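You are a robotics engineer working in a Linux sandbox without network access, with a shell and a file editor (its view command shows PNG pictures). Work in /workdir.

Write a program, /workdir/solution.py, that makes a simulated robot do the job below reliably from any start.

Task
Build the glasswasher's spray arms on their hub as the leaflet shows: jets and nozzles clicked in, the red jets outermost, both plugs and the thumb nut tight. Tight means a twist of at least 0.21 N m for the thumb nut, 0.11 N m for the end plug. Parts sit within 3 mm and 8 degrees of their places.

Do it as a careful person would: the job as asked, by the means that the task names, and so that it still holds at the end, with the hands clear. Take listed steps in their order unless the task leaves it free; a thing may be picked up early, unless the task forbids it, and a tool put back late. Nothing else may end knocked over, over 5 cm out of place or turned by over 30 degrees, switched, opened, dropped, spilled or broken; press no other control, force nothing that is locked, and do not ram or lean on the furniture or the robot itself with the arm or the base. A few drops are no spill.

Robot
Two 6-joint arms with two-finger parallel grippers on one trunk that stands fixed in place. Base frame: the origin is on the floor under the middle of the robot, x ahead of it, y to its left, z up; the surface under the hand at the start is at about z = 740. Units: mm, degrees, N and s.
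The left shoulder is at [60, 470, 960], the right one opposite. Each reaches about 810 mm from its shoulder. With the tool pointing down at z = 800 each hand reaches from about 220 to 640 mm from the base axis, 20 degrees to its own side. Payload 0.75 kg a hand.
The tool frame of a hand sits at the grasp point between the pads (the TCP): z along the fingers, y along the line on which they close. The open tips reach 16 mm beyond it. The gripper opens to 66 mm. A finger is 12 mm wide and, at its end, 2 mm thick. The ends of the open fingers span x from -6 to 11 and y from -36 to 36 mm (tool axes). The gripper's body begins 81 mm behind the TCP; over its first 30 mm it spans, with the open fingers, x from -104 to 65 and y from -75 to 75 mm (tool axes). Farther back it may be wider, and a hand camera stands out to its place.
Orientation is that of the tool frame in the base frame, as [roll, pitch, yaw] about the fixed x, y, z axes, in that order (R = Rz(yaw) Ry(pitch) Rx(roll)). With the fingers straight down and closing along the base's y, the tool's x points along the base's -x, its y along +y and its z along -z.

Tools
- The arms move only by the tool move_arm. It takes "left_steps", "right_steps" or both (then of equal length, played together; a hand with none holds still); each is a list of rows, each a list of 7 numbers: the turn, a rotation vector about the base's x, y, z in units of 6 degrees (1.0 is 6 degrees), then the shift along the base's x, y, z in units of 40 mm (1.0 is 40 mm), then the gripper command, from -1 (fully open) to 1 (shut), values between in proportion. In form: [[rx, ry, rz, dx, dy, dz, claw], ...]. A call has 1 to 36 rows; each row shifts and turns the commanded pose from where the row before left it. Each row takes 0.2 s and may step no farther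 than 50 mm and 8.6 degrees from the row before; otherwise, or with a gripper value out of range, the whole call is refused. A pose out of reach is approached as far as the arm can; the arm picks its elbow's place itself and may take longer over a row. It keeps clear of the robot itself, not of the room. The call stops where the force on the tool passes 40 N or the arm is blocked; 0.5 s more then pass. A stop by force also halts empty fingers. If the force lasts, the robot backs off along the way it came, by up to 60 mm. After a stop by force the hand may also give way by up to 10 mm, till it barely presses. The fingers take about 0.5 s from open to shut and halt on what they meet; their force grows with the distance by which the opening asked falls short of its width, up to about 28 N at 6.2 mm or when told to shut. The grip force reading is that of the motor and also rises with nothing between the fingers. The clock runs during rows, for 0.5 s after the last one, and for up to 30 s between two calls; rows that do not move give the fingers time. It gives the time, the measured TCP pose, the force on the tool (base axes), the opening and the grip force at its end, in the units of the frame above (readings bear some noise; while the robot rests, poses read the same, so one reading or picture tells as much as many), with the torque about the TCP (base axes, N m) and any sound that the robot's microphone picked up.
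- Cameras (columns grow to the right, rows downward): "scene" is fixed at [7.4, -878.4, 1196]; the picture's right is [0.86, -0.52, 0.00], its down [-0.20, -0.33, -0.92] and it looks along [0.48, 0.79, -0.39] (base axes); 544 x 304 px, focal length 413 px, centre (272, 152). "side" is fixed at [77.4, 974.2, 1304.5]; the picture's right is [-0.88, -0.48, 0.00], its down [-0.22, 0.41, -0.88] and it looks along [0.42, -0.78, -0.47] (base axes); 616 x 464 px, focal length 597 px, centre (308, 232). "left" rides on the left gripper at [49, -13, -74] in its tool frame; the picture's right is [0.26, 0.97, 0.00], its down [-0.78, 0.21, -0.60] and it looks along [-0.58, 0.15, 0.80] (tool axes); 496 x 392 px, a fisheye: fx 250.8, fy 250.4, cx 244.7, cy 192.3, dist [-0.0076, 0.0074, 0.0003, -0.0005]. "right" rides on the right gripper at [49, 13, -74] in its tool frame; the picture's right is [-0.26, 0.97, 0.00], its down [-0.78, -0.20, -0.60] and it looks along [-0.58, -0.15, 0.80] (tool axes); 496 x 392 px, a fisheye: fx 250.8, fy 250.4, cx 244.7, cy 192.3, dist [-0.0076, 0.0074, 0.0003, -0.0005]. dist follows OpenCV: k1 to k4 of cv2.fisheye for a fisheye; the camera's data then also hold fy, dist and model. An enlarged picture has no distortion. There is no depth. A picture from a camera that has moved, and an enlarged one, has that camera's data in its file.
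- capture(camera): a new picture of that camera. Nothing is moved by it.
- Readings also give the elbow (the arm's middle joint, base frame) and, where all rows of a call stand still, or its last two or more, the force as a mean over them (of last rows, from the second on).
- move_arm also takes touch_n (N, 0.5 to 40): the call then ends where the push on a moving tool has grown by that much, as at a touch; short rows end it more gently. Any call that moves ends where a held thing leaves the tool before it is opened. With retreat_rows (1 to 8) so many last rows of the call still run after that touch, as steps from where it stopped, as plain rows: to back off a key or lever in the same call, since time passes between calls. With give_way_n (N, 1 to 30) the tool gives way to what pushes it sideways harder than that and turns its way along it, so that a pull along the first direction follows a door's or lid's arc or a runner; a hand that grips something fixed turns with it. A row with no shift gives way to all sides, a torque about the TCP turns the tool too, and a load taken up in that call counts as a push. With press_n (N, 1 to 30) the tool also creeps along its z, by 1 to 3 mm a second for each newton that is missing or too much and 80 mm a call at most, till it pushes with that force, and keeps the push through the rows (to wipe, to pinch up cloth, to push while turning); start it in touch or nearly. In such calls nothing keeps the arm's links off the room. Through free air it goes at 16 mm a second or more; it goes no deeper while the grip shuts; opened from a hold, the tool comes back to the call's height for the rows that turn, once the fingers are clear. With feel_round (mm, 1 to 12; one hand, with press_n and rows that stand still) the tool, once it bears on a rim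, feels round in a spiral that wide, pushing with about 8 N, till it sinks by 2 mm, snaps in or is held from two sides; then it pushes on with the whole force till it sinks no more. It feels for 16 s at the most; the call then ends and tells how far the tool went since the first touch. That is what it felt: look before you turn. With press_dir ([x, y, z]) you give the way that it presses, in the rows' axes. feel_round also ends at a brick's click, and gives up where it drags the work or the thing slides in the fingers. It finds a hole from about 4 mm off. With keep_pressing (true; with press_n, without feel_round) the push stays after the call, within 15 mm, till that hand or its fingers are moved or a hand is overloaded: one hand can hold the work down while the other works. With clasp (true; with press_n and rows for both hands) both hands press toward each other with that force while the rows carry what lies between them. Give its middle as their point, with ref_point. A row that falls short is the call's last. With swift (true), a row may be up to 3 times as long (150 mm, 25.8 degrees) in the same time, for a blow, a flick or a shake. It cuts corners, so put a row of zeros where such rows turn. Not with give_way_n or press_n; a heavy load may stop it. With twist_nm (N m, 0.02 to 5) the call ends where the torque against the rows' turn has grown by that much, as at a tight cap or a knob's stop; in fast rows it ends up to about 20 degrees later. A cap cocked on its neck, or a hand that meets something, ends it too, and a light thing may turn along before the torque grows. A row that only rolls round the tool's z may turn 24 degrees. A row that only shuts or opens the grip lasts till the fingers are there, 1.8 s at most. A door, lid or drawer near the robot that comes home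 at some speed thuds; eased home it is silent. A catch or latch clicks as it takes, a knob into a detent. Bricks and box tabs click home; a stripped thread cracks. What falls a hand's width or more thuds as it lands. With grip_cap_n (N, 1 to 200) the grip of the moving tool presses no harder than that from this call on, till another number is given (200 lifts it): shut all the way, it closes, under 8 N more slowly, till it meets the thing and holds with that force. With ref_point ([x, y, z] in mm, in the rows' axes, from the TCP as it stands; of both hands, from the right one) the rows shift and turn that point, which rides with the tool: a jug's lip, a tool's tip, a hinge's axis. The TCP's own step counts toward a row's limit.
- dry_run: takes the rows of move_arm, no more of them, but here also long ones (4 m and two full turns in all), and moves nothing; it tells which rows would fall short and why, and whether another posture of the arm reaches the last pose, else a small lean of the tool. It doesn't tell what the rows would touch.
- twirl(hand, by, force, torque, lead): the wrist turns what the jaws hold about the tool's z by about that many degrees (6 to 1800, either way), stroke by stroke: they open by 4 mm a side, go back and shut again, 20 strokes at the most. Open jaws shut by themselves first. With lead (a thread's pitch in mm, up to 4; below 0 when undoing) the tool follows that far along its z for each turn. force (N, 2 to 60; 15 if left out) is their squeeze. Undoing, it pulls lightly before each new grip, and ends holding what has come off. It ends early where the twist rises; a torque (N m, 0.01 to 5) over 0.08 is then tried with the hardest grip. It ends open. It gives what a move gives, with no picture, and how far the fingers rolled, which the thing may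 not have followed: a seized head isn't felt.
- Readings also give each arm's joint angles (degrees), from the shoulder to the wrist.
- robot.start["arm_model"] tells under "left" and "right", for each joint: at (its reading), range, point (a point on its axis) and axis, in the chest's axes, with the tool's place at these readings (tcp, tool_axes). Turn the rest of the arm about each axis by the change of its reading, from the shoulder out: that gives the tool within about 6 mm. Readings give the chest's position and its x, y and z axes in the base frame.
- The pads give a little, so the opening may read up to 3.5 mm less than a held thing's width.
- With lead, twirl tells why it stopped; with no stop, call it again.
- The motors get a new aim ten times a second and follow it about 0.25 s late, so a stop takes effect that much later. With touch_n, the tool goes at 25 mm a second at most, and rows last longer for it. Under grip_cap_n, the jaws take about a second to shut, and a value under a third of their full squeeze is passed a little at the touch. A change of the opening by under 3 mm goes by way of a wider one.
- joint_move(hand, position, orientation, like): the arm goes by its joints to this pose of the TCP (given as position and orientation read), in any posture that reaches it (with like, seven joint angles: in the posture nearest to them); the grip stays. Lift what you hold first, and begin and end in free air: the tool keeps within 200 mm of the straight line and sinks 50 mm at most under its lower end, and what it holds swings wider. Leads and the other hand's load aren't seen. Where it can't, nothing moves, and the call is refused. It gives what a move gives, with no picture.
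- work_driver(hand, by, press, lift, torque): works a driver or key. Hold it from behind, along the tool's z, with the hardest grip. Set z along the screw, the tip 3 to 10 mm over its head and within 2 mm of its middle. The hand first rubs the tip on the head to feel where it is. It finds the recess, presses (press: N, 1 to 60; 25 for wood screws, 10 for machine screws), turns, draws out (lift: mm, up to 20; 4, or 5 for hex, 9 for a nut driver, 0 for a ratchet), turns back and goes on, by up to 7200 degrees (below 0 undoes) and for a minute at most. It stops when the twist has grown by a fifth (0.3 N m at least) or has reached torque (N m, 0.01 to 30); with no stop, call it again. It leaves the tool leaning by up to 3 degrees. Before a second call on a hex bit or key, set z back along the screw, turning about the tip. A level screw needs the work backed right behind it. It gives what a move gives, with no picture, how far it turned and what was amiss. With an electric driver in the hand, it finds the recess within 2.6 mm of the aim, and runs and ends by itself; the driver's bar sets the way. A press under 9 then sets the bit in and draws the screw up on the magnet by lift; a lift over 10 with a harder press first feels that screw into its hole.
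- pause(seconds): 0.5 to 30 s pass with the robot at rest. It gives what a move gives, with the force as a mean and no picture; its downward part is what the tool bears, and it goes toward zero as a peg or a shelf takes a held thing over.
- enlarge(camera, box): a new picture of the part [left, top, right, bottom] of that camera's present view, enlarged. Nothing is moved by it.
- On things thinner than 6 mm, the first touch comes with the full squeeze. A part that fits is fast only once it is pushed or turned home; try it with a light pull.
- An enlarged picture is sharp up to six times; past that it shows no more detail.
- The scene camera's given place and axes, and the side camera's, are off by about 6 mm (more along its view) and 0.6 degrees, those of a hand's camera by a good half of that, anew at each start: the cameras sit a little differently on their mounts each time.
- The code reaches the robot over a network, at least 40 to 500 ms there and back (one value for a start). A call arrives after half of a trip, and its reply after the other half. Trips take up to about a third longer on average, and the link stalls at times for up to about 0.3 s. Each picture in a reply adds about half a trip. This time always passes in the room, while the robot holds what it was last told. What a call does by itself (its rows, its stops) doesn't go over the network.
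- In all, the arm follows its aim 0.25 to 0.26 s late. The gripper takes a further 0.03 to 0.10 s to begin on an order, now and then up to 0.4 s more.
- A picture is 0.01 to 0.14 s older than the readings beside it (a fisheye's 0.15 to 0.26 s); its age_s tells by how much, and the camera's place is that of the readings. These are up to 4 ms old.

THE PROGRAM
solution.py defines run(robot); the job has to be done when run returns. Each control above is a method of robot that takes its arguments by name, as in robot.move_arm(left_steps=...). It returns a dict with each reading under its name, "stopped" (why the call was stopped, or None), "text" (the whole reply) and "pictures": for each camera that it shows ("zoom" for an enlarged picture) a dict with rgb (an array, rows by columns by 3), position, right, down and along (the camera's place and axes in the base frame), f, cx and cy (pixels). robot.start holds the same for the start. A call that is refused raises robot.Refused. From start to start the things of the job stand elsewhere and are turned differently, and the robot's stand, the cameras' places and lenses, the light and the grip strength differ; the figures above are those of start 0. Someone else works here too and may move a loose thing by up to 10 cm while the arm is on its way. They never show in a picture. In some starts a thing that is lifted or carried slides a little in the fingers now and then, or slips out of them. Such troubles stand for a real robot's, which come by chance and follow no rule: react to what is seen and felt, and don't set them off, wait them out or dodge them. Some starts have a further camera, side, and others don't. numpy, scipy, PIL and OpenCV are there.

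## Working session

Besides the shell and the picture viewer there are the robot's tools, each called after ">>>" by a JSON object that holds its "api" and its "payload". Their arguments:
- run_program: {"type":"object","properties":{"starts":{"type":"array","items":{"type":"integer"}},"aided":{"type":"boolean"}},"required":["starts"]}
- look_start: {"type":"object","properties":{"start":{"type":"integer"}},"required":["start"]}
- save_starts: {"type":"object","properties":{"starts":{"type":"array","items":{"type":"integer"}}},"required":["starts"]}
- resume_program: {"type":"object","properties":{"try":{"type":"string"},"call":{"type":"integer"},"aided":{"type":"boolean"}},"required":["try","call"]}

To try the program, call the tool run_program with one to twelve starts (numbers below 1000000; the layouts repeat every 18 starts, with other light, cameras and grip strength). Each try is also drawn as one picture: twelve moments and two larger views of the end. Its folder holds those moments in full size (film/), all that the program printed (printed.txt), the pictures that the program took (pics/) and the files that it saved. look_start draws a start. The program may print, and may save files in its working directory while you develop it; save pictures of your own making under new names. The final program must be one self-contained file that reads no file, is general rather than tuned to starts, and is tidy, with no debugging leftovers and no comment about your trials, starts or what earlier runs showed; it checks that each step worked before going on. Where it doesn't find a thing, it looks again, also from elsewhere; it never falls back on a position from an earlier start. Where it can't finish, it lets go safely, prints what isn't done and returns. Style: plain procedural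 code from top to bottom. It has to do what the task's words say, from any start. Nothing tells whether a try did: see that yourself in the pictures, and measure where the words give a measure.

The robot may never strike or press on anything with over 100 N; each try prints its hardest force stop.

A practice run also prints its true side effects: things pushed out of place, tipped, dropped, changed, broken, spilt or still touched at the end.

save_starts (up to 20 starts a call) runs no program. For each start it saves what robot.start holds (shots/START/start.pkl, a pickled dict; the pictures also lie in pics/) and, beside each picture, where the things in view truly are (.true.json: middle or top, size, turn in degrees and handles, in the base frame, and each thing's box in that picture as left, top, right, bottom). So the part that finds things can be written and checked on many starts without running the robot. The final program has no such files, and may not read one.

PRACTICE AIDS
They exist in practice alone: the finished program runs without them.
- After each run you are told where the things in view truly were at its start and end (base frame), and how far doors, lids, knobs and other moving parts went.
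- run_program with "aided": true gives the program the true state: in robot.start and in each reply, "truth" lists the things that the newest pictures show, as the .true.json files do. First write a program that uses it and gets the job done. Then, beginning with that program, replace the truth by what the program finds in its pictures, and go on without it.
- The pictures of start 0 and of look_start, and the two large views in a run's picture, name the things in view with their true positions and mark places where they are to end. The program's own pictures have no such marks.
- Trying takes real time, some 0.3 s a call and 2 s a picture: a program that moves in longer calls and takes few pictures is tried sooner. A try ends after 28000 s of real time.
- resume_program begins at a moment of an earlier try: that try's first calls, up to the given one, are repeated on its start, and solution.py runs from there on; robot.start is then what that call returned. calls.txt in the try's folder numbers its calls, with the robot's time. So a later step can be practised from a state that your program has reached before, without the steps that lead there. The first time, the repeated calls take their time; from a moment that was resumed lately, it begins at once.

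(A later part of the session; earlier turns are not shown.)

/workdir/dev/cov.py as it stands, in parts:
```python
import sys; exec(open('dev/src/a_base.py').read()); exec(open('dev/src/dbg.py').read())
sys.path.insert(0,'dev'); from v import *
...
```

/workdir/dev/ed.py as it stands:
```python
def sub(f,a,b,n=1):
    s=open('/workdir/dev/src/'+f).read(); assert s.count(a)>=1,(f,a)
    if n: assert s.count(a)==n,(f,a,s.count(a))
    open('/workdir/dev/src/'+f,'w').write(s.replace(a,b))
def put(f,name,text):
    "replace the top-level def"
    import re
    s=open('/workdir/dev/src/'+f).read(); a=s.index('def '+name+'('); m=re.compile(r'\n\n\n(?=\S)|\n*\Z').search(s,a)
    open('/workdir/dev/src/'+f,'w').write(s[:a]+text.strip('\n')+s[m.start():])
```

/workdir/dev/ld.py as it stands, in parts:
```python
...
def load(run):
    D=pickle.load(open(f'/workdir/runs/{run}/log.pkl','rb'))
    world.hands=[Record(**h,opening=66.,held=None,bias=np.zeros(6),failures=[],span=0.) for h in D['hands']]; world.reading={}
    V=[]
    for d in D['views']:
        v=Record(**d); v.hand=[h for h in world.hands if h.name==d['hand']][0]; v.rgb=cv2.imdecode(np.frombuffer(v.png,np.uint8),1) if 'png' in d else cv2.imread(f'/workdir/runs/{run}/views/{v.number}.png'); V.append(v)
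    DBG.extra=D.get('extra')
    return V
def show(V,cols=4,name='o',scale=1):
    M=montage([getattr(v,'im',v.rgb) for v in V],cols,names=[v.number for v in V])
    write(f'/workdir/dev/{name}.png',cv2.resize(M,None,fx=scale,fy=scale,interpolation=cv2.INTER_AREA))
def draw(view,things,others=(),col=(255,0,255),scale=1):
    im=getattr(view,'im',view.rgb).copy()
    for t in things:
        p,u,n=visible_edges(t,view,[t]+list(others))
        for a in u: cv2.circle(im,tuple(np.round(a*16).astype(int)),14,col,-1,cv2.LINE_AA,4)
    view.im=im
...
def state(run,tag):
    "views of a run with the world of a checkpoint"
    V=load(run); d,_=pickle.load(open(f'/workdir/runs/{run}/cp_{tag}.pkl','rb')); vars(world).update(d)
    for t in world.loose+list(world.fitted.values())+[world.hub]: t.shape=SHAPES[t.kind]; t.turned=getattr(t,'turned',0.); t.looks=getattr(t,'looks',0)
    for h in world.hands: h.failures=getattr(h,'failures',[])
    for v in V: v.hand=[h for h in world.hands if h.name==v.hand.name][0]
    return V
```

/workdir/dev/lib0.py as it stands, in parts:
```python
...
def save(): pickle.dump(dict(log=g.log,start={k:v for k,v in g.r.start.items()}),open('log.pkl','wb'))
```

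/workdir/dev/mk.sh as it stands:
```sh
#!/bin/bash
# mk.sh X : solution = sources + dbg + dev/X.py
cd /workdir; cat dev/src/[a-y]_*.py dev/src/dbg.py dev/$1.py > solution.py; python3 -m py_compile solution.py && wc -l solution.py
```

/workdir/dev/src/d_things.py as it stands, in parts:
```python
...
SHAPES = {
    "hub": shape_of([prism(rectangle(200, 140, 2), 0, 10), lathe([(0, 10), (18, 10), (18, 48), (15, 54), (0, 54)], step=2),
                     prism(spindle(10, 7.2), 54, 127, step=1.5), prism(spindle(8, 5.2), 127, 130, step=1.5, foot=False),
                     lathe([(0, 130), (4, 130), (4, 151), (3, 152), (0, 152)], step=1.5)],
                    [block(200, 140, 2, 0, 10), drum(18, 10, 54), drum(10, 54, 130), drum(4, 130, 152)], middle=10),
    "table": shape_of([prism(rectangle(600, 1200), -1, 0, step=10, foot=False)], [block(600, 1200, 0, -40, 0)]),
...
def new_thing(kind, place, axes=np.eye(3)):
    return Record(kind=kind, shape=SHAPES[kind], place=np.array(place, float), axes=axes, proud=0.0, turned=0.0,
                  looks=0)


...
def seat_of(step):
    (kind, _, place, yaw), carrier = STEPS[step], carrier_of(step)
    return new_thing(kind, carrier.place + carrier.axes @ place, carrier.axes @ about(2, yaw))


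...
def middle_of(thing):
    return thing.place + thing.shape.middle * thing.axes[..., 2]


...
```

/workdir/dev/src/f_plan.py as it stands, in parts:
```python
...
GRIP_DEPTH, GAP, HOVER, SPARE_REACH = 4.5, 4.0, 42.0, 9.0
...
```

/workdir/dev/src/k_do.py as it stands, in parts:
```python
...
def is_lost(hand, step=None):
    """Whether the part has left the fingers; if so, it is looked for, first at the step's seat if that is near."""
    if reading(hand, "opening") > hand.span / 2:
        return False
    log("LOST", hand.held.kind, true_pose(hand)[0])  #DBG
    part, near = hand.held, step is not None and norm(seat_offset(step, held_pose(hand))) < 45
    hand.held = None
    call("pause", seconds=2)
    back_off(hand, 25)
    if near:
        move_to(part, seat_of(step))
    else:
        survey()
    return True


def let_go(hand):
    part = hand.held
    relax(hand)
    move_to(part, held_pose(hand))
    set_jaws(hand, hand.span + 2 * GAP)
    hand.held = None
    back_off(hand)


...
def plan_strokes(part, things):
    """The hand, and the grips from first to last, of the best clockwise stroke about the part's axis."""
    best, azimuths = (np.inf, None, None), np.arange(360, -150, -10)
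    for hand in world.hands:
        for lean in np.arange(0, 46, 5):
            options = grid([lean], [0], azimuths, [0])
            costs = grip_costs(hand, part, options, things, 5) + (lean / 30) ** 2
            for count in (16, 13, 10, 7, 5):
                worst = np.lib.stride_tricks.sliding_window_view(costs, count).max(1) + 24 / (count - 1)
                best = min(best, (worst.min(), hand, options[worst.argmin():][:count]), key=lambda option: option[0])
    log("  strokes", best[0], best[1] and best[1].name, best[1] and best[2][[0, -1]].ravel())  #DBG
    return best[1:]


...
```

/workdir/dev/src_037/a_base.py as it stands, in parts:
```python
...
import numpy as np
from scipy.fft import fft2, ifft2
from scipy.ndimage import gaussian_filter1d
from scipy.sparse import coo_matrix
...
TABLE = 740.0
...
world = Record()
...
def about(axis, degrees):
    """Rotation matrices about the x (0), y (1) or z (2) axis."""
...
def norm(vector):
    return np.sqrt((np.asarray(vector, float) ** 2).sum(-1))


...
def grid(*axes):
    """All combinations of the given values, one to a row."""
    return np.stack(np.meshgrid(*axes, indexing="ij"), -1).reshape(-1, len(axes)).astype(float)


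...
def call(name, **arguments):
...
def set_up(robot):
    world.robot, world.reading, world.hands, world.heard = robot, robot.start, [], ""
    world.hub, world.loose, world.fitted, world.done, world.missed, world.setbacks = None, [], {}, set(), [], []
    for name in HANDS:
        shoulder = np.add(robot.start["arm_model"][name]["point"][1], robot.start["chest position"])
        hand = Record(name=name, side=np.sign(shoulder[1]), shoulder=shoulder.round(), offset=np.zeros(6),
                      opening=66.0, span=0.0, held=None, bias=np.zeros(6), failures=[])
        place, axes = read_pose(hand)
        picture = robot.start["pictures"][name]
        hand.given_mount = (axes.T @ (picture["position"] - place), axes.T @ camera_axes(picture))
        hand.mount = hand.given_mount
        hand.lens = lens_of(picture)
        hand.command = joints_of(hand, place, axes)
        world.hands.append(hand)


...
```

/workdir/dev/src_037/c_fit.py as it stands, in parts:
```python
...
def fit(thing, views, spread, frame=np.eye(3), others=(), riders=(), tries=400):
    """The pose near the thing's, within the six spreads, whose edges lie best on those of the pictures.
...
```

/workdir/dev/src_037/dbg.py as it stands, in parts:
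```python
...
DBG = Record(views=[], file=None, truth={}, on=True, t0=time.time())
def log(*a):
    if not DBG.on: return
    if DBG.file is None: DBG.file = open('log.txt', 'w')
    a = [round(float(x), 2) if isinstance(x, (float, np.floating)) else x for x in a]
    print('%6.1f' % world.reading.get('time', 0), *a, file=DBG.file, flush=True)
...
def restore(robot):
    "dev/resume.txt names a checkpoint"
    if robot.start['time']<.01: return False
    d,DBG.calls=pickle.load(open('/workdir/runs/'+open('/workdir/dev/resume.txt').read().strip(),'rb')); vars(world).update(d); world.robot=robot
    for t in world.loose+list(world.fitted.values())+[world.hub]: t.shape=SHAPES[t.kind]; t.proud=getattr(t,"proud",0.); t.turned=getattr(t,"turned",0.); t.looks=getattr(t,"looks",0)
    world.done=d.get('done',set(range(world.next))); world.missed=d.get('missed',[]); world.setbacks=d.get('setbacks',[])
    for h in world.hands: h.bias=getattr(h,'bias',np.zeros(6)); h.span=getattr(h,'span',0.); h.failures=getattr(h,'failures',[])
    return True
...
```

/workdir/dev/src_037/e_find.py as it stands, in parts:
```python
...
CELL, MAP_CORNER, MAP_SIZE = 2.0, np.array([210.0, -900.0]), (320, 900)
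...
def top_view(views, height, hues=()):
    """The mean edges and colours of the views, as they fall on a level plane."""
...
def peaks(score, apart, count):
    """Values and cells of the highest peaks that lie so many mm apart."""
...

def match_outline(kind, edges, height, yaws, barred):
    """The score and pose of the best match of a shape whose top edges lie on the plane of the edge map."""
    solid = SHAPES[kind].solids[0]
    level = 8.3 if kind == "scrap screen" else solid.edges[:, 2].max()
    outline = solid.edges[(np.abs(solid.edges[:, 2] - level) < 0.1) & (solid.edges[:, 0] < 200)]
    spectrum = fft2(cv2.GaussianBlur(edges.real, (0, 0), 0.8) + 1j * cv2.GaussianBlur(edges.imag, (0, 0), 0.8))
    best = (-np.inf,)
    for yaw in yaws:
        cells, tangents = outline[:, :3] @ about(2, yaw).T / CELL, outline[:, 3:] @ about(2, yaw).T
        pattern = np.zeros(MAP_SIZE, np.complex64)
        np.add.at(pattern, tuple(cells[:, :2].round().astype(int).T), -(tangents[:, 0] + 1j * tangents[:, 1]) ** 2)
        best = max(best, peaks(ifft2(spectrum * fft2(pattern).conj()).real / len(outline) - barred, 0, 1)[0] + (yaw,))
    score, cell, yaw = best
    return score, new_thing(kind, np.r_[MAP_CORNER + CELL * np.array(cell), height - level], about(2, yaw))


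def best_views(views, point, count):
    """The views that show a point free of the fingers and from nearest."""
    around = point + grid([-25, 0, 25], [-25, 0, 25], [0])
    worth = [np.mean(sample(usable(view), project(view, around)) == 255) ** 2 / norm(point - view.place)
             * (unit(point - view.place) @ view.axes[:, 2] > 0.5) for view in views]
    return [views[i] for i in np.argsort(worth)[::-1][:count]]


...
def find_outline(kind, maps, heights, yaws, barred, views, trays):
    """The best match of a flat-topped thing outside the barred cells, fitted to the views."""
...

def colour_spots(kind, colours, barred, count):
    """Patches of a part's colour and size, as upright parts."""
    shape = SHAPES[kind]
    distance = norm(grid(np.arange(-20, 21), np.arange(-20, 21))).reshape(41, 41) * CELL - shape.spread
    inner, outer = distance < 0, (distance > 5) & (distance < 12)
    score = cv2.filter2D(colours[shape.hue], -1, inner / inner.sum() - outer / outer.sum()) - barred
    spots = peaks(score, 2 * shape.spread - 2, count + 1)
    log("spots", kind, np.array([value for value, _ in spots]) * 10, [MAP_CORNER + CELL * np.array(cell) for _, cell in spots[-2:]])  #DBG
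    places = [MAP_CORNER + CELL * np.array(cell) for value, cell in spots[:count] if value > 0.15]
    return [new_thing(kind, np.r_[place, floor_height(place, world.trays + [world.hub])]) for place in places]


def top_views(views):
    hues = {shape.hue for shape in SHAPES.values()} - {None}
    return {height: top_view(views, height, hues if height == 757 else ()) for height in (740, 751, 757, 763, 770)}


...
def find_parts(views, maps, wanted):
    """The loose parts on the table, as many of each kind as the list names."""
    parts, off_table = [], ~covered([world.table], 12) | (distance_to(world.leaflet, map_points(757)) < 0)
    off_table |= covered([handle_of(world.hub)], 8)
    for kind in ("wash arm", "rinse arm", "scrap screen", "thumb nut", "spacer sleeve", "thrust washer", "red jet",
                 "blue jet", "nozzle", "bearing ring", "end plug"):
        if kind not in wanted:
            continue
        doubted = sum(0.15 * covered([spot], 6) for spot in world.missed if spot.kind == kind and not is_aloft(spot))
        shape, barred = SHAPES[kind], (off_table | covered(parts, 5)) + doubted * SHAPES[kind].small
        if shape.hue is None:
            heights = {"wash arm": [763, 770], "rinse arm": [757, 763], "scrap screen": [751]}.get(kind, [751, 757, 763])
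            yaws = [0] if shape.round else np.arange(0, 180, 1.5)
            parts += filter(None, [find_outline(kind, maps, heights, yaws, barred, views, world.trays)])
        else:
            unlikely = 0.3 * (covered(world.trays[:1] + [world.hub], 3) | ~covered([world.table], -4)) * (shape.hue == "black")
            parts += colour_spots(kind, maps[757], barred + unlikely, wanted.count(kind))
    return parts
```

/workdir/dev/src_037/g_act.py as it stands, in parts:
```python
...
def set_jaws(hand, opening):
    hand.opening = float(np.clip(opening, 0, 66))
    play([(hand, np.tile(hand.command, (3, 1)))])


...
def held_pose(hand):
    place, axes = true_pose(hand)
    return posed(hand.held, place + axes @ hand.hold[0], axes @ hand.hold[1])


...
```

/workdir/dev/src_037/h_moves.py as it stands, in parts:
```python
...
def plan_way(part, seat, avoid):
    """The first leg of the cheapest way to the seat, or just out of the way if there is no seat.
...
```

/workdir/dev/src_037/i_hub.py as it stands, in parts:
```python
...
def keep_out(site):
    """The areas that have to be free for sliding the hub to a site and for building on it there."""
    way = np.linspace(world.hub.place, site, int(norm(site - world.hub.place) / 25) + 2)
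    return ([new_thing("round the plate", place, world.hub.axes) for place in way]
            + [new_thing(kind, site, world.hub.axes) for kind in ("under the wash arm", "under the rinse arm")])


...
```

```bash
cd /workdir; cat /tmp/plan_new.txt | cut -c1-200; cat > dev/t_prop2.py <<'E'
exec(open('/workdir/dev/ld.py').read())
V=state('037_start80',11); world.reading={}
views=V[151:173]; kind='rinse arm'
best=[]
for roll in (0,90,-90,180,30,-30):
  for pitch in (22,28):
    axes=about(2,-2)@about(1,pitch)@about(0,roll); t=new_thing(kind,np.array([448,238,815])-8*axes[:,2],axes)
    vs=best_views(views,middle_of(t),5); r=fit(t,vs,[6,6,6,12,4,4],t.axes,[world.hub,*world.fitted.values()],tries=1200)
    print(roll,pitch,middle_of(r),Rotation.from_matrix(r.axes).as_euler('ZYX',degrees=True),r.support,r.count); best.append(r)
r=max(best,key=lambda r:r.support)
vs=best_views(views,middle_of(r),6)
for v in vs: draw(v,[r],[world.hub,*world.fitted.values()])
show(vs,3)
E
OMP_NUM_THREADS=1 python3 dev/t_prop2.py
```

```text
0 [501. 116.] 77 -> [410. 130.] c1.4 thru/l0:2 | lS45:2 
     [4]r8:4>l15:0 [6]r22:5>l15+:1 [10]r22:5>l8+:0 [15]r0:4>l15+:0 [16]r45+:5 t10
1 [546.  -1.] 89 -> [400.  60.] c1.5 red /r15:1 spac/l15:1 thru/l0:2 | lS45:3 
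     [4]r22:7>l30+:2 [6]r15:6>l15+:1 [16]r45+:5 t12
2 [ 558. -206.] 8 -> [ 400. -230.] c1.4 nozz/r8:0 | rS45:2 
     [2]r8:0>l22:7>r15r:1 [11]l15:4>r15:0 [12]l22+:6>r0+:1 [17]l8:6>r8:1 t25
3 [451.  24.] 96 -> [420.  60.] c1.1 red /r8:0 | lS45:2 
     [6]r0:4>l15+:0 [15]r45+:5 [18]l60+:9 t5
4 [501.  57.] 88 -> [400. 100.] c1.3 blue/l15:0 nozz/l8:0 blue/l8:1 red /l15:1 thru/l0:2 | lS45:2 
     [2]lS38:7>l22+r:2 [4]r0:5>l15:0 [6]r0:4>l8+:0 [10]r15:4>l15+:0 [15]r0:4>l15+:0 t27
5 [438. 168.] 92 -> [450. 110.] c1.4 red /l8:0 blue/l22:1 | lS45:2 
     [2]l30:2>l15:0>lS30:6>l15r:2 [6]r8:4>l15+:0 [8]r15:4>l15+:0 [10]r8:4>l8+:0 [15]r0:5>l22+:1 [16]r45+:5 t30
6 [560. 150.] 157 -> [430. 190.] c7.0 | lS45:2 
     [0]r15:1>r8:1>r8:1>r15:5>l30:1 [3]r8:4>l15:0 [4]r45:8>l8:0 [6]r0:4>l15+:1 [8]r15:4>l15+:0 [9]r8:4>l15+:0 [10]r8:4>l15+:1 [15]r15:5>l15+:1 [18]r45+:8>l15:1 t15
7 [571.  48.] 107 -> [400. 100.] c1.5 nozz/r15:0 spac/l8:1 blue/l8:1 thru/l8:2 | lS45:3 
     [6]r0:4>l15+:1 [10]r45+:6 [15]r0:4>l15+:1 t12
8 [503. 171.] 85 -> [360. 170.] c1.5 thum/l8:1 | lS45:3 
     [2]l38:3>r38:2>lS38:5>l15:1 [4]r45:9>l15:1 [6]r8:6>l30+:2 [10]r15:6>l22+:1 [15]r8:4>l15+:1 t17
10 [572. 139.] 130 -> [410. 250.] c1.5 nozz/l8:0 spac/l8:0 bear/l15+:1 thru/l0:2 | lS45:3 
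     [0]l15:1>r15:1>r8:1>r15:6>l30:1 [4]r15:4>l8:0 [5]r8:4>l15+:0 [6]r8:4>l15+:1 [9]r15:4>l15+:0 [10]r45:8>l15+:1 [11]r15:3>l15:0 [14]r8:4>l15+:0 [15]r0:4>l15+:0 t22
11 [569.  53.] 56 -> [410. 110.] c1.5 spac/l0:0 end /r8:0 wash/l8:2 | lS45:3 
     [4]r8:5>l15:1 [6]r0:6>l15+:1 [8]r45+:5 [10]r45:10>l15+:1 t28
12 [500. 145.] 89 -> [390. 150.] c1.5 red /l15:0 blue/l15:0 red /l8:1 | lS45:3 
     [4]r8:5>l8:0 [15]l45+:7 t15
13 [553. 145.] 54 -> [450. 140.] c1.7 red /l0:1 blue/l0:1 nozz/r15:1 | lS45:3 
     [4]r0:6>l15:1 [6]r8:7>l30+:2 [10]r30:8>l30+:3 t10
14 [536.  19.] 4 -> [ 390. -130.] c4.0 blue/r15:0 end /r0:0 nozz/r0:1 blue/r8:1 | rS45:5 
     [2]l22:7>r30:2 t16
15 [451. -50.] 18 -> [390.  90.] c1.9 spac/l0:1 bear/l15+:1 | lS45:3 
     [4]r15:4>l15:0 [6]r8:4>l8+:1 [16]r15:4>l8+:1 t5
16 [ 475. -293.] 62 -> [ 475. -293.] c0.6 red /r0:1 
     [11]l0:4>r15:0 [12]l22+:7>r30+r:2 [16]r52+:11 [17]l15:7>r8:1 t19
17 [ 560. -185.] 109 -> [ 500. -220.] c1.2 blue/r8:0 | rS45:2 
     [2]r8:0>l30:7>r22:1 [11]l8:4>r15:0 [12]l22+:6>r0+:1 [17]l8:6>r15:1 t44
0 22 [445.4 239.5 816.2] [-12.1  27.8 -23.7] 0.704556704892239 1131
0 28 [445.4 239.5 816.2] [-12.1  27.8 -23.7] 0.7048752821514498 1131
90 22 [444.6 238.8 815.3] [-10.4  25.3 102.4] 0.3650304648269393 559
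90 28 [444.5 238.8 815.3] [-10.4  25.4 102.3] 0.3635066729563289 557
-90 22 [443.5 243.3 806.6] [ -11.4   29.4 -119.6] 0.4623683869767486 675
-90 28 [444.4 243.1 805.9] [ -11.4   29.5 -119.7] 0.4522653239515141 670
180 22 [446.4 239.5 816.1] [-12.2  27.9 156.5] 0.6487188122017813 494
180 28 [446.3 239.5 816.1] [-12.2  27.9 156.4] 0.647439008871662 495
30 22 [445.5 239.5 816.2] [-12.   27.7 -23.3] 0.7006380452569481 1130
30 28 [445.4 239.5 816.2] [-11.9  27.8 -23.4] 0.7039713458564744 1134
-30 22 [445.4 239.5 816.2] [-12.1  27.8 -23.9] 0.704541784348632 1130
-30 28 [445.4 239.4 816.2] [-12.1  27.8 -24. ] 0.7042930216460155 1128
```

View /workdir/dev/o.png

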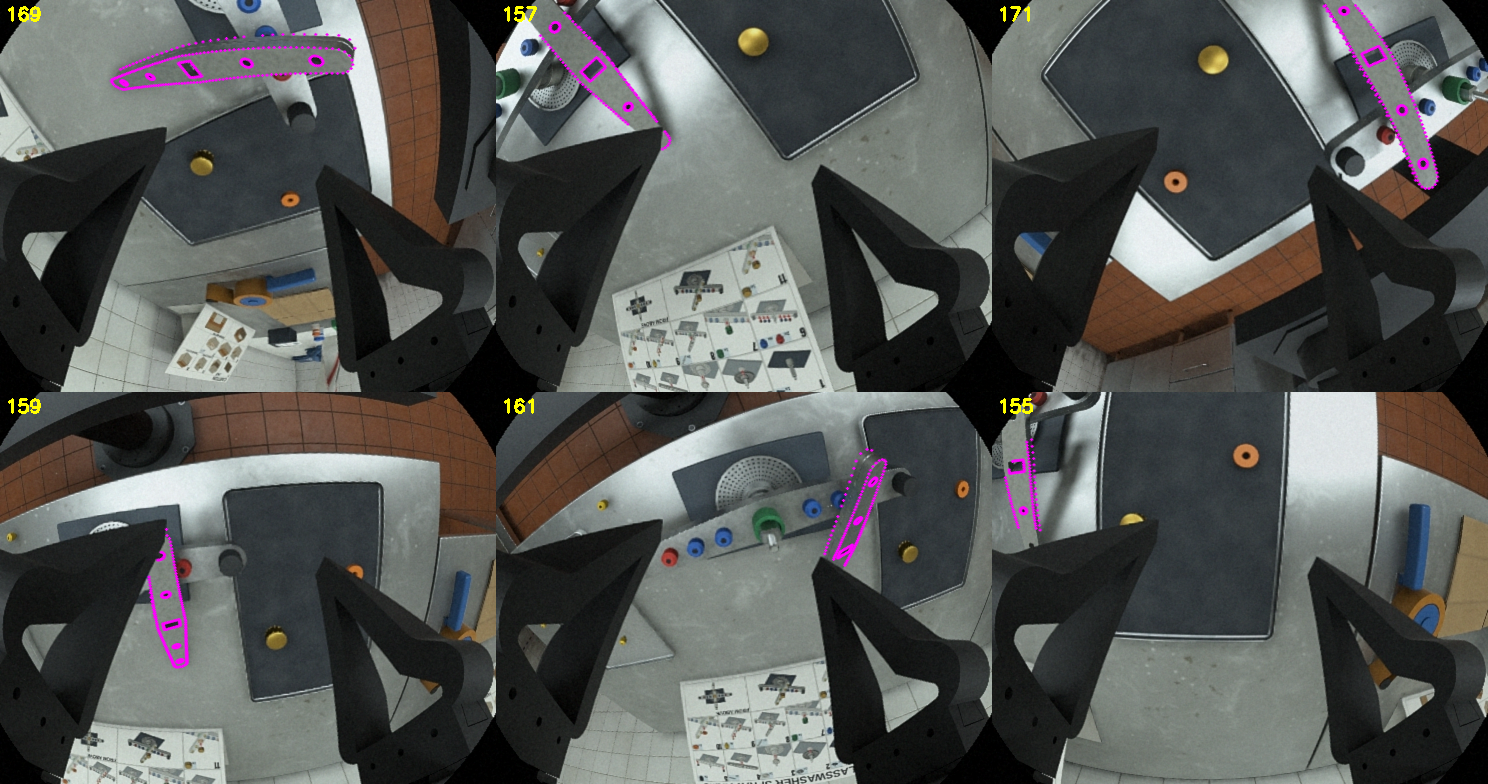

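```bash
cd /workdir; cat > dev/t_prop.py <<'E'
exec(open('/workdir/dev/ld.py').read())
V=state('037_start80',11); world.reading={}
views=V[151:173]
def top_outline(kind):
    solid = SHAPES[kind].solids[0]
    level = 8.3 if kind == "scrap screen" else solid.edges[:, 2].max()
    return solid.edges[(np.abs(solid.edges[:, 2] - level) < 0.1) & (solid.edges[:, 0] < 200)]
t0=time.time()
levels=np.arange(746,926,6)
if not os.path.exists('/tmp/stack.npy'): np.save('/tmp/stack.npy',np.array([top_view(views,h)["edges"] for h in levels]))
raw=np.load('/tmp/stack.npy')
kind='rinse arm'; shape=SHAPES[kind]; outline=top_outline(kind); outline=outline[::len(outline)//110+1]; print(len(outline))
hole=np.abs(outline[:,1])<np.interp(np.abs(outline[:,0]),[0,125,130],[13,7,-1])
group=np.where(hole,4,(outline[:,0]>0)*2+(outline[:,1]>0)); print(np.bincount(group))
axes=Rotation.from_euler('ZYX',[-12.1,27.8,-23.7],degrees=True).as_matrix(); place=np.array([445.4,239.5,816.2])-8*axes[:,2]
for sg in (0.5,0.8,1.1,1.6):
    stack=gaussian_filter1d(gaussian_filter1d(raw,sg,1),sg,2)
    pts=outline[:,:3]@axes.T+place; tan=outline[:,3:]@axes.T
    i,j=(((pts[:,:2]-MAP_CORNER)/CELL).round().astype(int)).T; k=np.clip(((pts[:,2]-levels[0])/6).round().astype(int),0,len(levels)-1)
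    v=(-(tan[:,0]-1j*tan[:,1])**2*stack[k,i,j]).real
    print(sg,v.mean(),[round(float(v[group==g].mean()),2) for g in range(5)])
im=np.hstack([np.clip(np.abs(raw[k][0:200,470:680])*400,0,255).astype(np.uint8) for k in (2,7,12,17,22)])
cv2.imwrite('/workdir/dev/o.png',cv2.resize(im,None,fx=1.7,fy=1.7))
E
OMP_NUM_THREADS=1 python3 dev/t_prop.py
```

```text
87
[12 12 12 13 38]
0.5 0.40316455245750543 [0.38, 0.25, 0.43, 0.43, 0.44]
0.8 0.33213275115801916 [0.34, 0.25, 0.37, 0.39, 0.33]
1.1 0.27372544049955566 [0.29, 0.22, 0.33, 0.35, 0.24]
1.6 0.2044464950940555 [0.22, 0.18, 0.28, 0.3, 0.15]
```

View /workdir/dev/o.png

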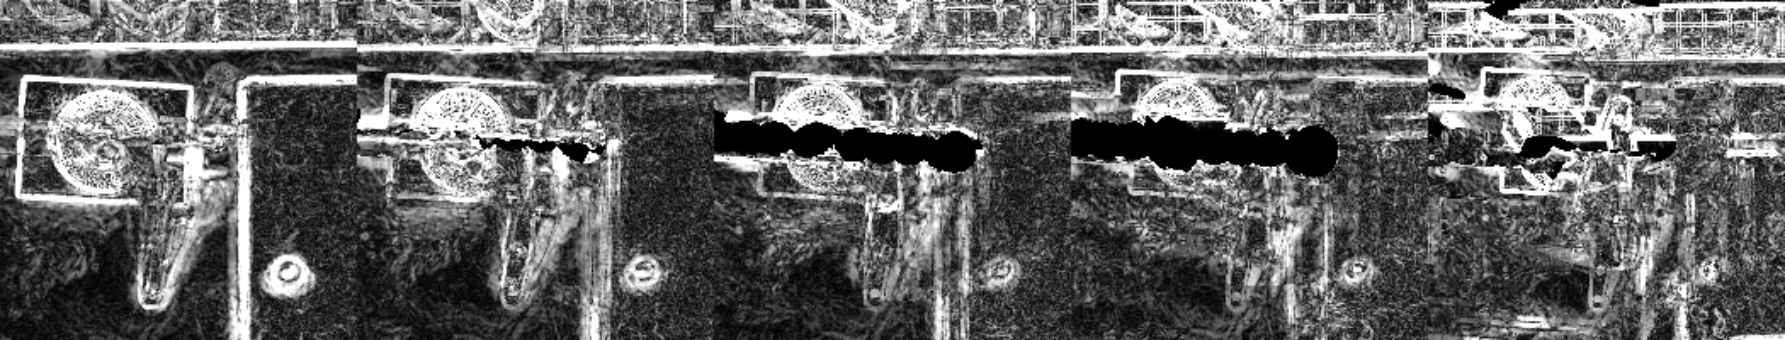

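```bash
cd /workdir; cat > dev/t_prop.py <<'E'
exec(open('/workdir/dev/ld.py').read())
V=state('037_start80',11); world.reading={}
from numpy.lib.stride_tricks import sliding_window_view
def top_outline(kind):
    solid = SHAPES[kind].solids[0]
    level = 8.3 if kind == "scrap screen" else solid.edges[:, 2].max()
    return solid.edges[(np.abs(solid.edges[:, 2] - level) < 0.1) & (solid.edges[:, 0] < 200)]
def find_propped(kind, views):
    shape, outline, levels = SHAPES[kind], top_outline(kind), np.arange(746, 926, 6)
    outline = outline[::len(outline) // 120 + 1]
    stack = gaussian_filter1d(gaussian_filter1d([top_view(views, level)["edges"] for level in levels], 1.1, 1), 1.1, 2)
    windows = sliding_window_view(np.pad(stack, ((0, 0), (200, 200), (200, 200))), (180, 180), (1, 2))[..., ::2, ::2]
    sides = np.eye(4)[2 * (outline[:, 0] > 0) + (outline[:, 1] > 0)].T
    leaning = grid(np.arange(0, 360, 3), np.arange(4, 50, 4), [-25, 0, 25], [0])
    matches = []
    for yaw, pitch, roll, rise in np.vstack([leaning, grid(np.arange(0, 180, 3), [0], [0], np.arange(12, 130, 6))]):
        axes = about(2, yaw) @ about(1, pitch) @ about(0, roll)
        corner = np.r_[world.hub.place[:2] - 90 * CELL, TABLE + rise + shape.spread * np.sin(np.radians(pitch))]
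        points, tangents = corner + outline[:, :3] @ axes.T, outline[:, 3:] @ axes.T
        cells = ((points - np.r_[MAP_CORNER - 200 * CELL, levels[0]]) / [CELL, CELL, 6]).round().astype(int)
        weights = -(tangents[:, 0] - 1j * tangents[:, 1]) ** 2 * sides / sides.sum(1)[:, None]
        scores = np.tensordot(weights.astype(np.complex64), windows[np.clip(cells[:, 2], 0, len(levels) - 1), cells[:, 0], cells[:, 1]], 1).real
        score, cell = peaks(np.sort(scores,0)[:2].mean(0), 0, 1)[0]
        matches.append((score, new_thing(kind, corner + 2 * CELL * np.r_[cell, 0], axes)))
    matches.sort(key=lambda match: -match[0])
    return matches
for views in (V[151:173],V[175:197]):
  t0=time.time(); M=find_propped('rinse arm',views); print(time.time()-t0)
  kept=[]
  for sc,t in M:
    if all(norm(t.place-k.place)>20 or abs(t.axes[:,0]@k.axes[:,0])<.98 for k in kept):
        kept.append(t); r=fit(t,best_views(views,middle_of(t),5),[4,4,5,12,3,3],t.axes,[world.hub,*world.fitted.values()],tries=400)
        print(round(sc,3),t.place,Rotation.from_matrix(t.axes).as_euler('ZYX',degrees=True),'->',middle_of(r),round(r.support,2),r.count)
        if len(kept)>9: break
  print(time.time()-t0)
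E
OMP_NUM_THREADS=1 python3 dev/t_prop.py
```

```text
29.43007254600525
0.216 [289.6 296.5 842. ] [90.  0.  0.] -> [290.5 298.5 848.5] 0.24 1033
0.215 [285.6 272.5 836. ] [90.  0.  0.] -> [291.8 270.2 848.8] 0.23 1003
0.203 [285.6 248.5 848. ] [87.  0.  0.] -> [284.  246.3 852.6] 0.26 784
0.201 [281.6 200.5 824. ] [90.  0.  0.] -> [281.6 202.3 835.4] 0.25 805
0.198 [253.6   8.5 794. ] [90.  0.  0.] -> [253.5  11.8 802.4] 0.34 989
0.192 [293.6 336.5 860. ] [90.  0.  0.] -> [291.3 336.6 872.3] 0.24 972
0.19 [441.6 236.5 805.7] [-12.  28. -25.] -> [445.4 239.5 816.2] 0.7 1130
0.188 [285.6 168.5 782. ] [87.  0.  0.] -> [286.7 165.1 789.2] 0.21 1040
0.187 [233.6  24.5 866. ] [90.  0.  0.] -> [232.2  22.6 872.2] 0.42 458
0.184 [257.6  24.5 812. ] [90.  0.  0.] -> [256.9  25.  813.7] 0.43 938
32.632397413253784
25.70222759246826
0.228 [285.6 276.5 842. ] [90.  0.  0.] -> [289.4 279.3 847.3] 0.23 1012
0.217 [285.6 252.5 848. ] [87.  0.  0.] -> [283.7 250.4 857.9] 0.24 775
0.213 [289.6 296.5 848. ] [90.  0.  0.] -> [289.8 295.9 857.4] 0.23 964
0.211 [281.6 212.5 830. ] [90.  0.  0.] -> [280.6 210.4 842. ] 0.26 813
0.198 [253.6  12.5 794. ] [90.  0.  0.] -> [252.9  13.6 802. ] 0.34 996
0.195 [281.6 196.5 812. ] [90.  0.  0.] -> [282.5 195.6 830. ] 0.22 857
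0.193 [233.6 -11.5 866. ] [90.  0.  0.] -> [231.6 -11.8 871.3] 0.36 525
0.19 [441.6 244.5 805.7] [-12.  28.   0.] -> [445.3 239.5 816.1] 0.71 1133
0.189 [285.6 156.5 776. ] [87.  0.  0.] -> [286.4 157.3 779.1] 0.25 1047
0.18 [281.6 128.5 770. ] [87.  0.  0.] -> [285.6 124.8 777.6] 0.28 1082
28.712777614593506
```

```bash
cd /workdir; cat > /tmp/e.py <<'E'
exec(open('/workdir/dev/ed.py').read())
sub('a_base.py','''from scipy.fft import fft2, ifft2
from scipy.ndimage import gaussian_filter1d''','''from numpy.lib.stride_tricks import sliding_window_view
from scipy.fft import fft2, ifft2
from scipy.ndimage import gaussian_filter, gaussian_filter1d''')
sub('k_do.py','np.lib.stride_tricks.sliding_window_view(','sliding_window_view(')
sub('a_base.py','''    world.hub, world.loose, world.fitted, world.done, world.missed, world.setbacks = None, [], {}, set(), [], []
''','''    world.hub, world.loose, world.fitted, world.done = None, [], {}, set()
    world.missed, world.setbacks, world.left_hand_at = [], [], {}
'''.replace('left_hand_at','last_held'))
sub('e_find.py','''def match_outline(kind, edges, height, yaws, barred):
    """The score and pose of the best match of a shape whose top edges lie on the plane of the edge map."""
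    solid = SHAPES[kind].solids[0]
    level = 8.3 if kind == "scrap screen" else solid.edges[:, 2].max()
    outline = solid.edges[(np.abs(solid.edges[:, 2] - level) < 0.1) & (solid.edges[:, 0] < 200)]
''','''def top_edges(kind):
    """The edges of a shape's top face; of the screen, those of its rim."""
    edges = SHAPES[kind].solids[0].edges
    level = 8.3 if kind == "scrap screen" else edges[:, 2].max()
    return edges[(np.abs(edges[:, 2] - level) < 0.1) & (edges[:, 0] < 200)]


def match_outline(kind, edges, height, yaws, barred):
    """The score and pose of the best match of a shape whose top edges lie on the plane of the edge map."""
    outline = top_edges(kind)
''')
sub('e_find.py','height - level], about(2, yaw))','height - outline[0, 2]], about(2, yaw))')
sub('e_find.py','''def colour_spots(''','''def match_propped(kind, views, near):
    """Matches, best first, of a large part that leans on something near a point or lies level on top of it."""
    outline, levels, reach, border = top_edges(kind), np.arange(746, 926, 6), 90, 250
    outline = outline[::len(outline) // 120 + 1]
    maps = gaussian_filter([top_view(views, level)["edges"] for level in levels], (0, 1.1, 1.1))
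    windows = sliding_window_view(np.pad(maps, [(0, 0)] + [(border, border)] * 2), (2 * reach,) * 2, (1, 2))[..., ::2, ::2]
    quarters, matches = np.eye(4)[2 * (outline[:, 0] > 0) + (outline[:, 1] > 0)].T, []
    for yaw, pitch, roll, rise in np.vstack([grid(np.arange(0, 360, 3), np.arange(4, 50, 4), [-25, 0, 25], [0]),
                                             grid(np.arange(0, 180, 3), [0], [0], np.arange(12, 130, 6))]):
        axes = about(2, yaw) @ about(1, pitch) @ about(0, roll)
        corner = np.r_[near[:2] - reach * CELL, TABLE + rise + SHAPES[kind].spread * np.sin(np.radians(pitch))]
        cells = (corner + outline[:, :3] @ axes.T - np.r_[MAP_CORNER, levels[0]]) / [CELL, CELL, 6] + [border, border, 0]
        rows, columns, layers = np.clip(cells.round().astype(int), 0, np.roll(windows.shape[:3], -1) - 1).T
        weights = -(outline[:, 3:] @ (axes[0] - 1j * axes[1])) ** 2 * quarters / quarters.sum(1)[:, None]
        scores = np.tensordot(weights.astype(np.complex64), windows[layers, rows, columns], 1).real
        score, cell = peaks(np.sort(scores, 0)[:2].mean(0), 0, 1)[0]
        matches.append((score, new_thing(kind, corner + 2 * CELL * np.r_[cell, 0], axes)))
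    return [pose for _, pose in sorted(matches, key=lambda match: -match[0])]


def find_propped(kind, views, near):
    """The best fit of a large part that has fallen on something near a point; None if none fits well."""
    poses = []
    for pose in match_propped(kind, views, near):
        if len(poses) < 30 and all(norm(pose.place - other.place) > 20 or abs(pose.axes[:, 0] @ other.axes[:, 0]) < 0.98
                                   and not pose.shape.round for other in poses):
            poses.append(pose)
    spread, work = [4, 4, 5, 12, 3, 0] if SHAPES[kind].round else [4, 4, 5, 12, 3, 3], [world.hub, *world.fitted.values()]
    best = max((fit(pose, best_views(views, middle_of(pose), 5), spread, pose.axes, work) for pose in poses),
               key=lambda pose: pose.support * (pose.count > 200))
    log("propped", kind, middle_of(best), Rotation.from_matrix(best.axes).as_euler("ZYX", degrees=True), best.support, best.count, [norm(pose.place - best.place) < 20 for pose in poses].index(True) if any(norm(pose.place - best.place) < 20 for pose in poses) else -1)  #DBG
    return best if best.support > 0.5 else None


def colour_spots(''')
sub('e_find.py','''            parts += filter(None, [find_outline(kind, maps, heights, yaws, barred, views, world.trays)])
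''','''            found = [find_outline(kind, maps, heights, yaws, barred, views, world.trays)]
            log("   support", found[0] and found[0].support)  #DBG
            if not (shape.small or found[0] and found[0].support > 0.55) and kind in world.last_held:
                found.append(find_propped(kind, views, world.last_held[kind]))
            parts += sorted(filter(None, found), key=lambda part: part.support)[-1:]
''')
sub('k_do.py','''    hand.held = None
    call("pause", seconds=2)''','''    world.last_held[part.kind], hand.held = held_pose(hand).place, None
    call("pause", seconds=2)''')
sub('k_do.py','''    set_jaws(hand, hand.span + 2 * GAP)
    hand.held = None
''','''    set_jaws(hand, hand.span + 2 * GAP)
    world.last_held[part.kind], hand.held = part.place, None
''')
sub('dbg.py',"world.setbacks=d.get('setbacks',[])","world.setbacks=d.get('setbacks',[]); world.last_held=d.get('last_held',{})")
E
python3 /tmp/e.py; cat > dev/t_prop.py <<'E'
exec(open('/workdir/dev/ld.py').read())
V=state('037_start80',11); world.reading={}; world.last_held={'rinse arm':np.array([380,164,930.])}
for views in (V[151:173],):
    t0=time.time(); P=find_parts(views,top_views(views),['rinse arm']); print([(p.kind,middle_of(p)) for p in P],time.time()-t0)
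    world.loose=[p for p in world.loose if p.kind!='rinse arm']+P
    leg=plan_way(P[0],seat_of(12),keep_out(world.hub.place)); print(leg.hand.name,leg.grip,leg.goal.place,leg.cost)
print(__import__('resource').getrusage(0).ru_maxrss//1024)
E
OMP_NUM_THREADS=1 python3 dev/t_prop.py; dev/mk.sh y1; echo 037_start80/cp_11.pkl > dev/resume.txt; grep -n "CHECKPOINT 11" runs/037_start80/log.txt
```

```text
outline rinse arm 0.29 [282. 408. 741.]
   support 0.25
propped rinse arm [445.4 239.5 816.2] [-12.1  27.8 -23.8] 0.7 1131 10
[('rinse arm', array([445.4, 239.5, 816.2]))] 41.397324085235596
left [30.  0.  0.  0.] [377.9 160.7 858.3] 0.7331489624535623
872
2520 solution.py
429:1124.2 CHECKPOINT 11 call 567
```

```bash
cd /workdir; cat > /tmp/e.py <<'E'
exec(open('/workdir/dev/ed.py').read())
put('e_find.py','match_propped','''
def match_propped(kind, views, near):
    """Matches, best first, of a large part that leans on something near a point or lies level on top of it."""
    outline, levels, cell_size = top_edges(kind), np.arange(746, 926, 6), np.array([CELL, CELL, 6])
    outline = outline[::len(outline) // 120 + 1]
    rows, columns = ((near[:2] - MAP_CORNER) / CELL).astype(int)[:, None] + np.arange(-190, 190)
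    origin = np.r_[MAP_CORNER + CELL * np.array([rows[0], columns[0]]), levels[0]]
    maps = [top_view(views, level)["edges"].take(rows, 0, mode="clip").take(columns, 1, mode="clip") for level in levels]
    windows = sliding_window_view(gaussian_filter(maps, (0, 1.1, 1.1)), (180, 180), (1, 2))[..., ::2, ::2]
    quarters, matches = np.eye(4)[2 * (outline[:, 0] > 0) + (outline[:, 1] > 0)].T, []
    for yaw, pitch, roll, rise in np.vstack([grid(np.arange(0, 360, 3), np.arange(4, 50, 4), [-25, 0, 25], [0]),
                                             grid(np.arange(0, 180, 3), [0], [0], np.arange(12, 130, 6))]):
        axes = about(2, yaw) @ about(1, pitch) @ about(0, roll)
        corner = np.r_[origin[:2] + 100 * CELL, TABLE + rise + SHAPES[kind].spread * np.sin(np.radians(pitch))]
        row, column, layer = ((corner - origin + outline[:, :3] @ axes.T) / cell_size).round().astype(int).T
        weights = -(outline[:, 3:] @ (axes[0] - 1j * axes[1])) ** 2 * quarters / quarters.sum(1)[:, None]
        scores = np.tensordot(weights.astype(np.complex64), windows[layer.clip(0, len(levels) - 1), row, column], 1).real
        score, cell = peaks(np.sort(scores, 0)[:2].mean(0), 0, 1)[0]
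        matches.append((score, new_thing(kind, corner + 2 * CELL * np.r_[cell, 0], axes)))
    return [pose for _, pose in sorted(matches, key=lambda match: -match[0])]
''')
E
python3 /tmp/e.py; OMP_NUM_THREADS=1 python3 dev/t_prop.py; dev/mk.sh y1
```

```text
outline rinse arm 0.29 [282. 408. 741.]
   support 0.25
propped rinse arm [445.4 239.5 816.2] [-12.1  27.8 -23.8] 0.7 1131 10
[('rinse arm', array([445.4, 239.5, 816.2]))] 40.501869440078735
left [30.  0.  0.  0.] [377.9 160.7 858.3] 0.7331489624535623
626
2521 solution.py
```

>>> {"api": "resume_program", "payload": {"try": "037_start80", "call": 567}}

```text
start 80: the program ran to its end; ended at 1854 s after 352 calls; force stops 0; side effects: none; picture: runs/038_start80/film.png
truly, at the start (base frame, mm): spray arm hub middle [496.0, 166.0, 816.0], turned -96.0 degrees; scrap screen middle [555.0, -270.0, 757.0], turned -90.0 degrees; bearing ring middle [543.0, 598.0, 746.0], turned 150.0 degrees; wash arm middle [653.0, 121.0, 751.0], turned -95.0 degrees; spacer sleeve middle [456.0, 374.0, 761.0], turned -171.0 degrees; rinse arm middle [490.0, 440.0, 756.0], turned -90.0 degrees; thrust washer middle [439.0, 501.0, 752.0], turned -152.0 degrees; thumb nut middle [380.0, 105.0, 750.0], turned 103.0 degrees; wash jet middle [398.0, -302.0, 758.0], turned -28.0 degrees; wash jet middle [528.0, -138.0, 755.0], turned -131.0 degrees; wash jet middle [653.0, -344.0, 751.0], turned -163.0 degrees; wash jet middle [290.0, -144.0, 751.0], turned -109.0 degrees; drive jet middle [375.0, -382.0, 751.0], turned -141.0 degrees; drive jet middle [484.0, -163.0, 755.0], turned 117.0 degrees; end plug middle [702.0, -163.0, 756.0], turned 22.0 degrees; end plug middle [273.0, -188.0, 756.0],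 turned 67.0 degrees
truly, at the end (base frame, mm): spray arm hub middle [370.0, 155.0, 816.0], turned -95.0 degrees; scrap screen middle [369.0, 155.0, 766.0], turned -88.0 degrees; bearing ring middle [369.0, 155.0, 801.0], turned 91.0 degrees; wash arm middle [370.0, 155.0, 818.0], turned -93.0 degrees; spacer sleeve middle [370.0, 156.0, 842.0], turned 121.0 degrees; rinse arm middle [369.0, 155.0, 863.0], turned -93.0 degrees; thrust washer middle [369.0, 155.0, 875.0], turned 127.0 degrees; thumb nut middle [370.0, 155.0, 889.0], turned 110.0 degrees; wash jet middle [373.0, 235.0, 831.0], turned 143.0 degrees; wash jet middle [366.0, 76.0, 831.0], turned -104.0 degrees; wash jet middle [367.0, 107.0, 831.0], turned -109.0 degrees; wash jet middle [372.0, 203.0, 831.0], turned -92.0 degrees; drive jet middle [375.0, 267.0, 831.0], turned -129.0 degrees; drive jet middle [364.0, 44.0, 831.0], turned 166.0 degrees; end plug middle [377.0, 317.0, 835.0], turned 150.0 degrees; end plug middle [362.0, -6.0, 835.0], turned 109.0 degrees
ALL DONE
```

```bash
cd /workdir; grep -v "glide\|capture" runs/038_start80/log.txt | head -50 | cut -c1-190; grep -h "support" runs/038_start80/log.txt | head
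```

```text
1124.2 LEG 12 rinse arm [491.  447.2 749.7] left [7.5 3.5 0.  0. ]  to [377.9 160.7 858.3] cost 0.51
1130.3   inspect rinse arm v 0 [493.3 448.7 749.5] d [ 2.3  1.5 -0.2] tilt 0.33 sup 0.89 
1137.2   grip 35.2 31.9
1142.9        move_arm stopped in row 15 (left hand): the held thing left the tool; the commanded pose is now the measured one {'stopped in row 15 (left hand)': 'the held thing left the tool
1144.0 LOST rinse arm [378.2 163.5 939.5]
1148.6 SURVEY
1218.4 outline table 0.85 [562. 110. 740.]
1218.4 outline mat tray 0.79 [490. 444. 740.]
1218.4 outline steel tray 0.76 [ 476. -224.  742.]
1218.4 outline rack 0.73 [ 410. -224.  741.]
1218.4 outline hub 0.71 [376. 160. 741.]
1218.4 outline rinse arm 0.28 [282. 378. 741.]
1218.4    support 0.21
1218.4 propped rinse arm [457.8 273.1 808.7] [-16.8  24.3 -19.6] 0.72 1148 22
1218.4 spots thumb nut [9.  2.8] [array([530., 378.]), array([398., -62.])]
1218.4 spots thrust washer [9.7 3.5] [array([440., 506.]), array([ 670., -500.])]
1218.4 spots nozzle [9.4 9.4 9.2 9.2 0.7] [array([296., -48.]), array([400., -48.])]
1218.4 LEG 12 rinse arm [454.1 271.5 801.8] left [22.5  0.   0.   0. ]  to [376.3 160.4 856.7] cost 0.44
1258.6   inspect rinse arm v 23 [456.1 271.6 801.5] d [ 2.   0.1 -0.3] tilt 30.68 sup 0.62 
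1265.2   grip 35.6 31.4
1266.6 route tight [29. 29. 29. 26. 26.]
1270.4   held v 24 [-0.4  1.5  1. ] [-0.1 -0.2 -0.7] sup 0.73 toll 0.0
1270.4   carrier v 25 [376.5 161.7 743.8] d [0.2 1.2 1.1] [ 0.   0.  -0.2] sup 0.44 52
1277.8     at 7 0  [-0.7  0.4  7.9]  [ 1.3 -0.7  0.4]
1279.0     at 0 0  [-0.7  0.4  1.9]  [ 0.4 -0.5  0.5]
1284.1   carrier v 27 [376.7 161.5 744.2] d [ 0.2 -0.1  0.4] [-0.   0.1  0.3] sup 0.57 241
1284.1   seated? 12 v 29 [-0.1 -0.3 -0.3] tilt 0.22 sup 0.57 toll 0.0
1284.1 CHECKPOINT 12 call 635
1284.1 LEG 13 nozzle [296. -48. 740.] left [ 15.    3.5 324.    0. ]  to [436.9 158.1 866.1] cost 0.6
1291.5   inspect nozzle v 30 [298.6 -48.6 743.5] d [ 2.6 -0.6  3.5] tilt 0.38 sup 0.86 0.85
1296.7   grip 12.6 32.3
1302.1   held v 31 [ 0.5  1.1 -1.4] [ 0.1  1.  -0. ] sup 0.59 toll 0.0
1302.1   carrier v 32 [377.4 161.1 858.2] d [ 0.5 -0.4 -0. ] [ 0.1  0.1 -0.2] sup 0.72 224
1309.1     at 0 0  [-0.8 -0.   3.6]  [-0.1  1.4  4.8]
1310.2     at 0 3  [-0.6  0.   1.9]  [-1.6  0.9  6.5]
1313.5     at 0 3 wiggle [-1.1  0.2  0.9]  [ 2.9 -3.2  2.8]
1313.5   held v 34 [ 0.9  0.4 -0. ] [-0.5  5.3  0.2] sup 0.73 toll 0.0
1313.5   carrier v 35 [377.9 161.  858.1] d [ 0.5 -0.1 -0.1] [-0.1  1.5  0.7] sup 0.63 188
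1313.5     entered? [ 0.2 -0.   2.2] tilt 4.4
1317.7        move_arm  {'heard': 'snap'}
1317.7     at 0 6  [ 0.1 -0.1 -2.1] snap [ 3.7 -1.5  7.3]
1322.7   carrier v 37 [377.4 160.6 856.7] d [-0.5 -0.4 -1.5] [ 0.2  0.  -0.6] sup 0.67 220
1322.7   seated? 13 v 39 [-0.5 -0.4  1.3] tilt 1.66 sup 0.85 toll 0.0
1322.7 CHECKPOINT 13 call 661
1322.7 LEG 14 nozzle [ 552. -192.  744.] right [ 37.5   3.5 348.    0. ]  to [317.5 164.3 864.9] cost 2.01
1333.8   inspect nozzle v 40 [ 553.5 -192.2  745.6] d [ 1.5 -0.2  1.6] tilt 0.27 sup 0.83 0.87
1340.3   grip 12.6 32.1
1346.7   held v 41 [0.6 0.6 0.7] [-1.1 -0.8  0.8] sup 0.62 toll 0.0
1346.7   carrier v 42 [375.1 162.3 855.9] d [-2.3  1.7 -2.3] [-0.3 -0.3  0. ] sup 0.72 724
1358.5     at 0 0  [0.1 1.2 2.8]  [-1.3 -1.5  5.9]
1218.4    support 0.21
```

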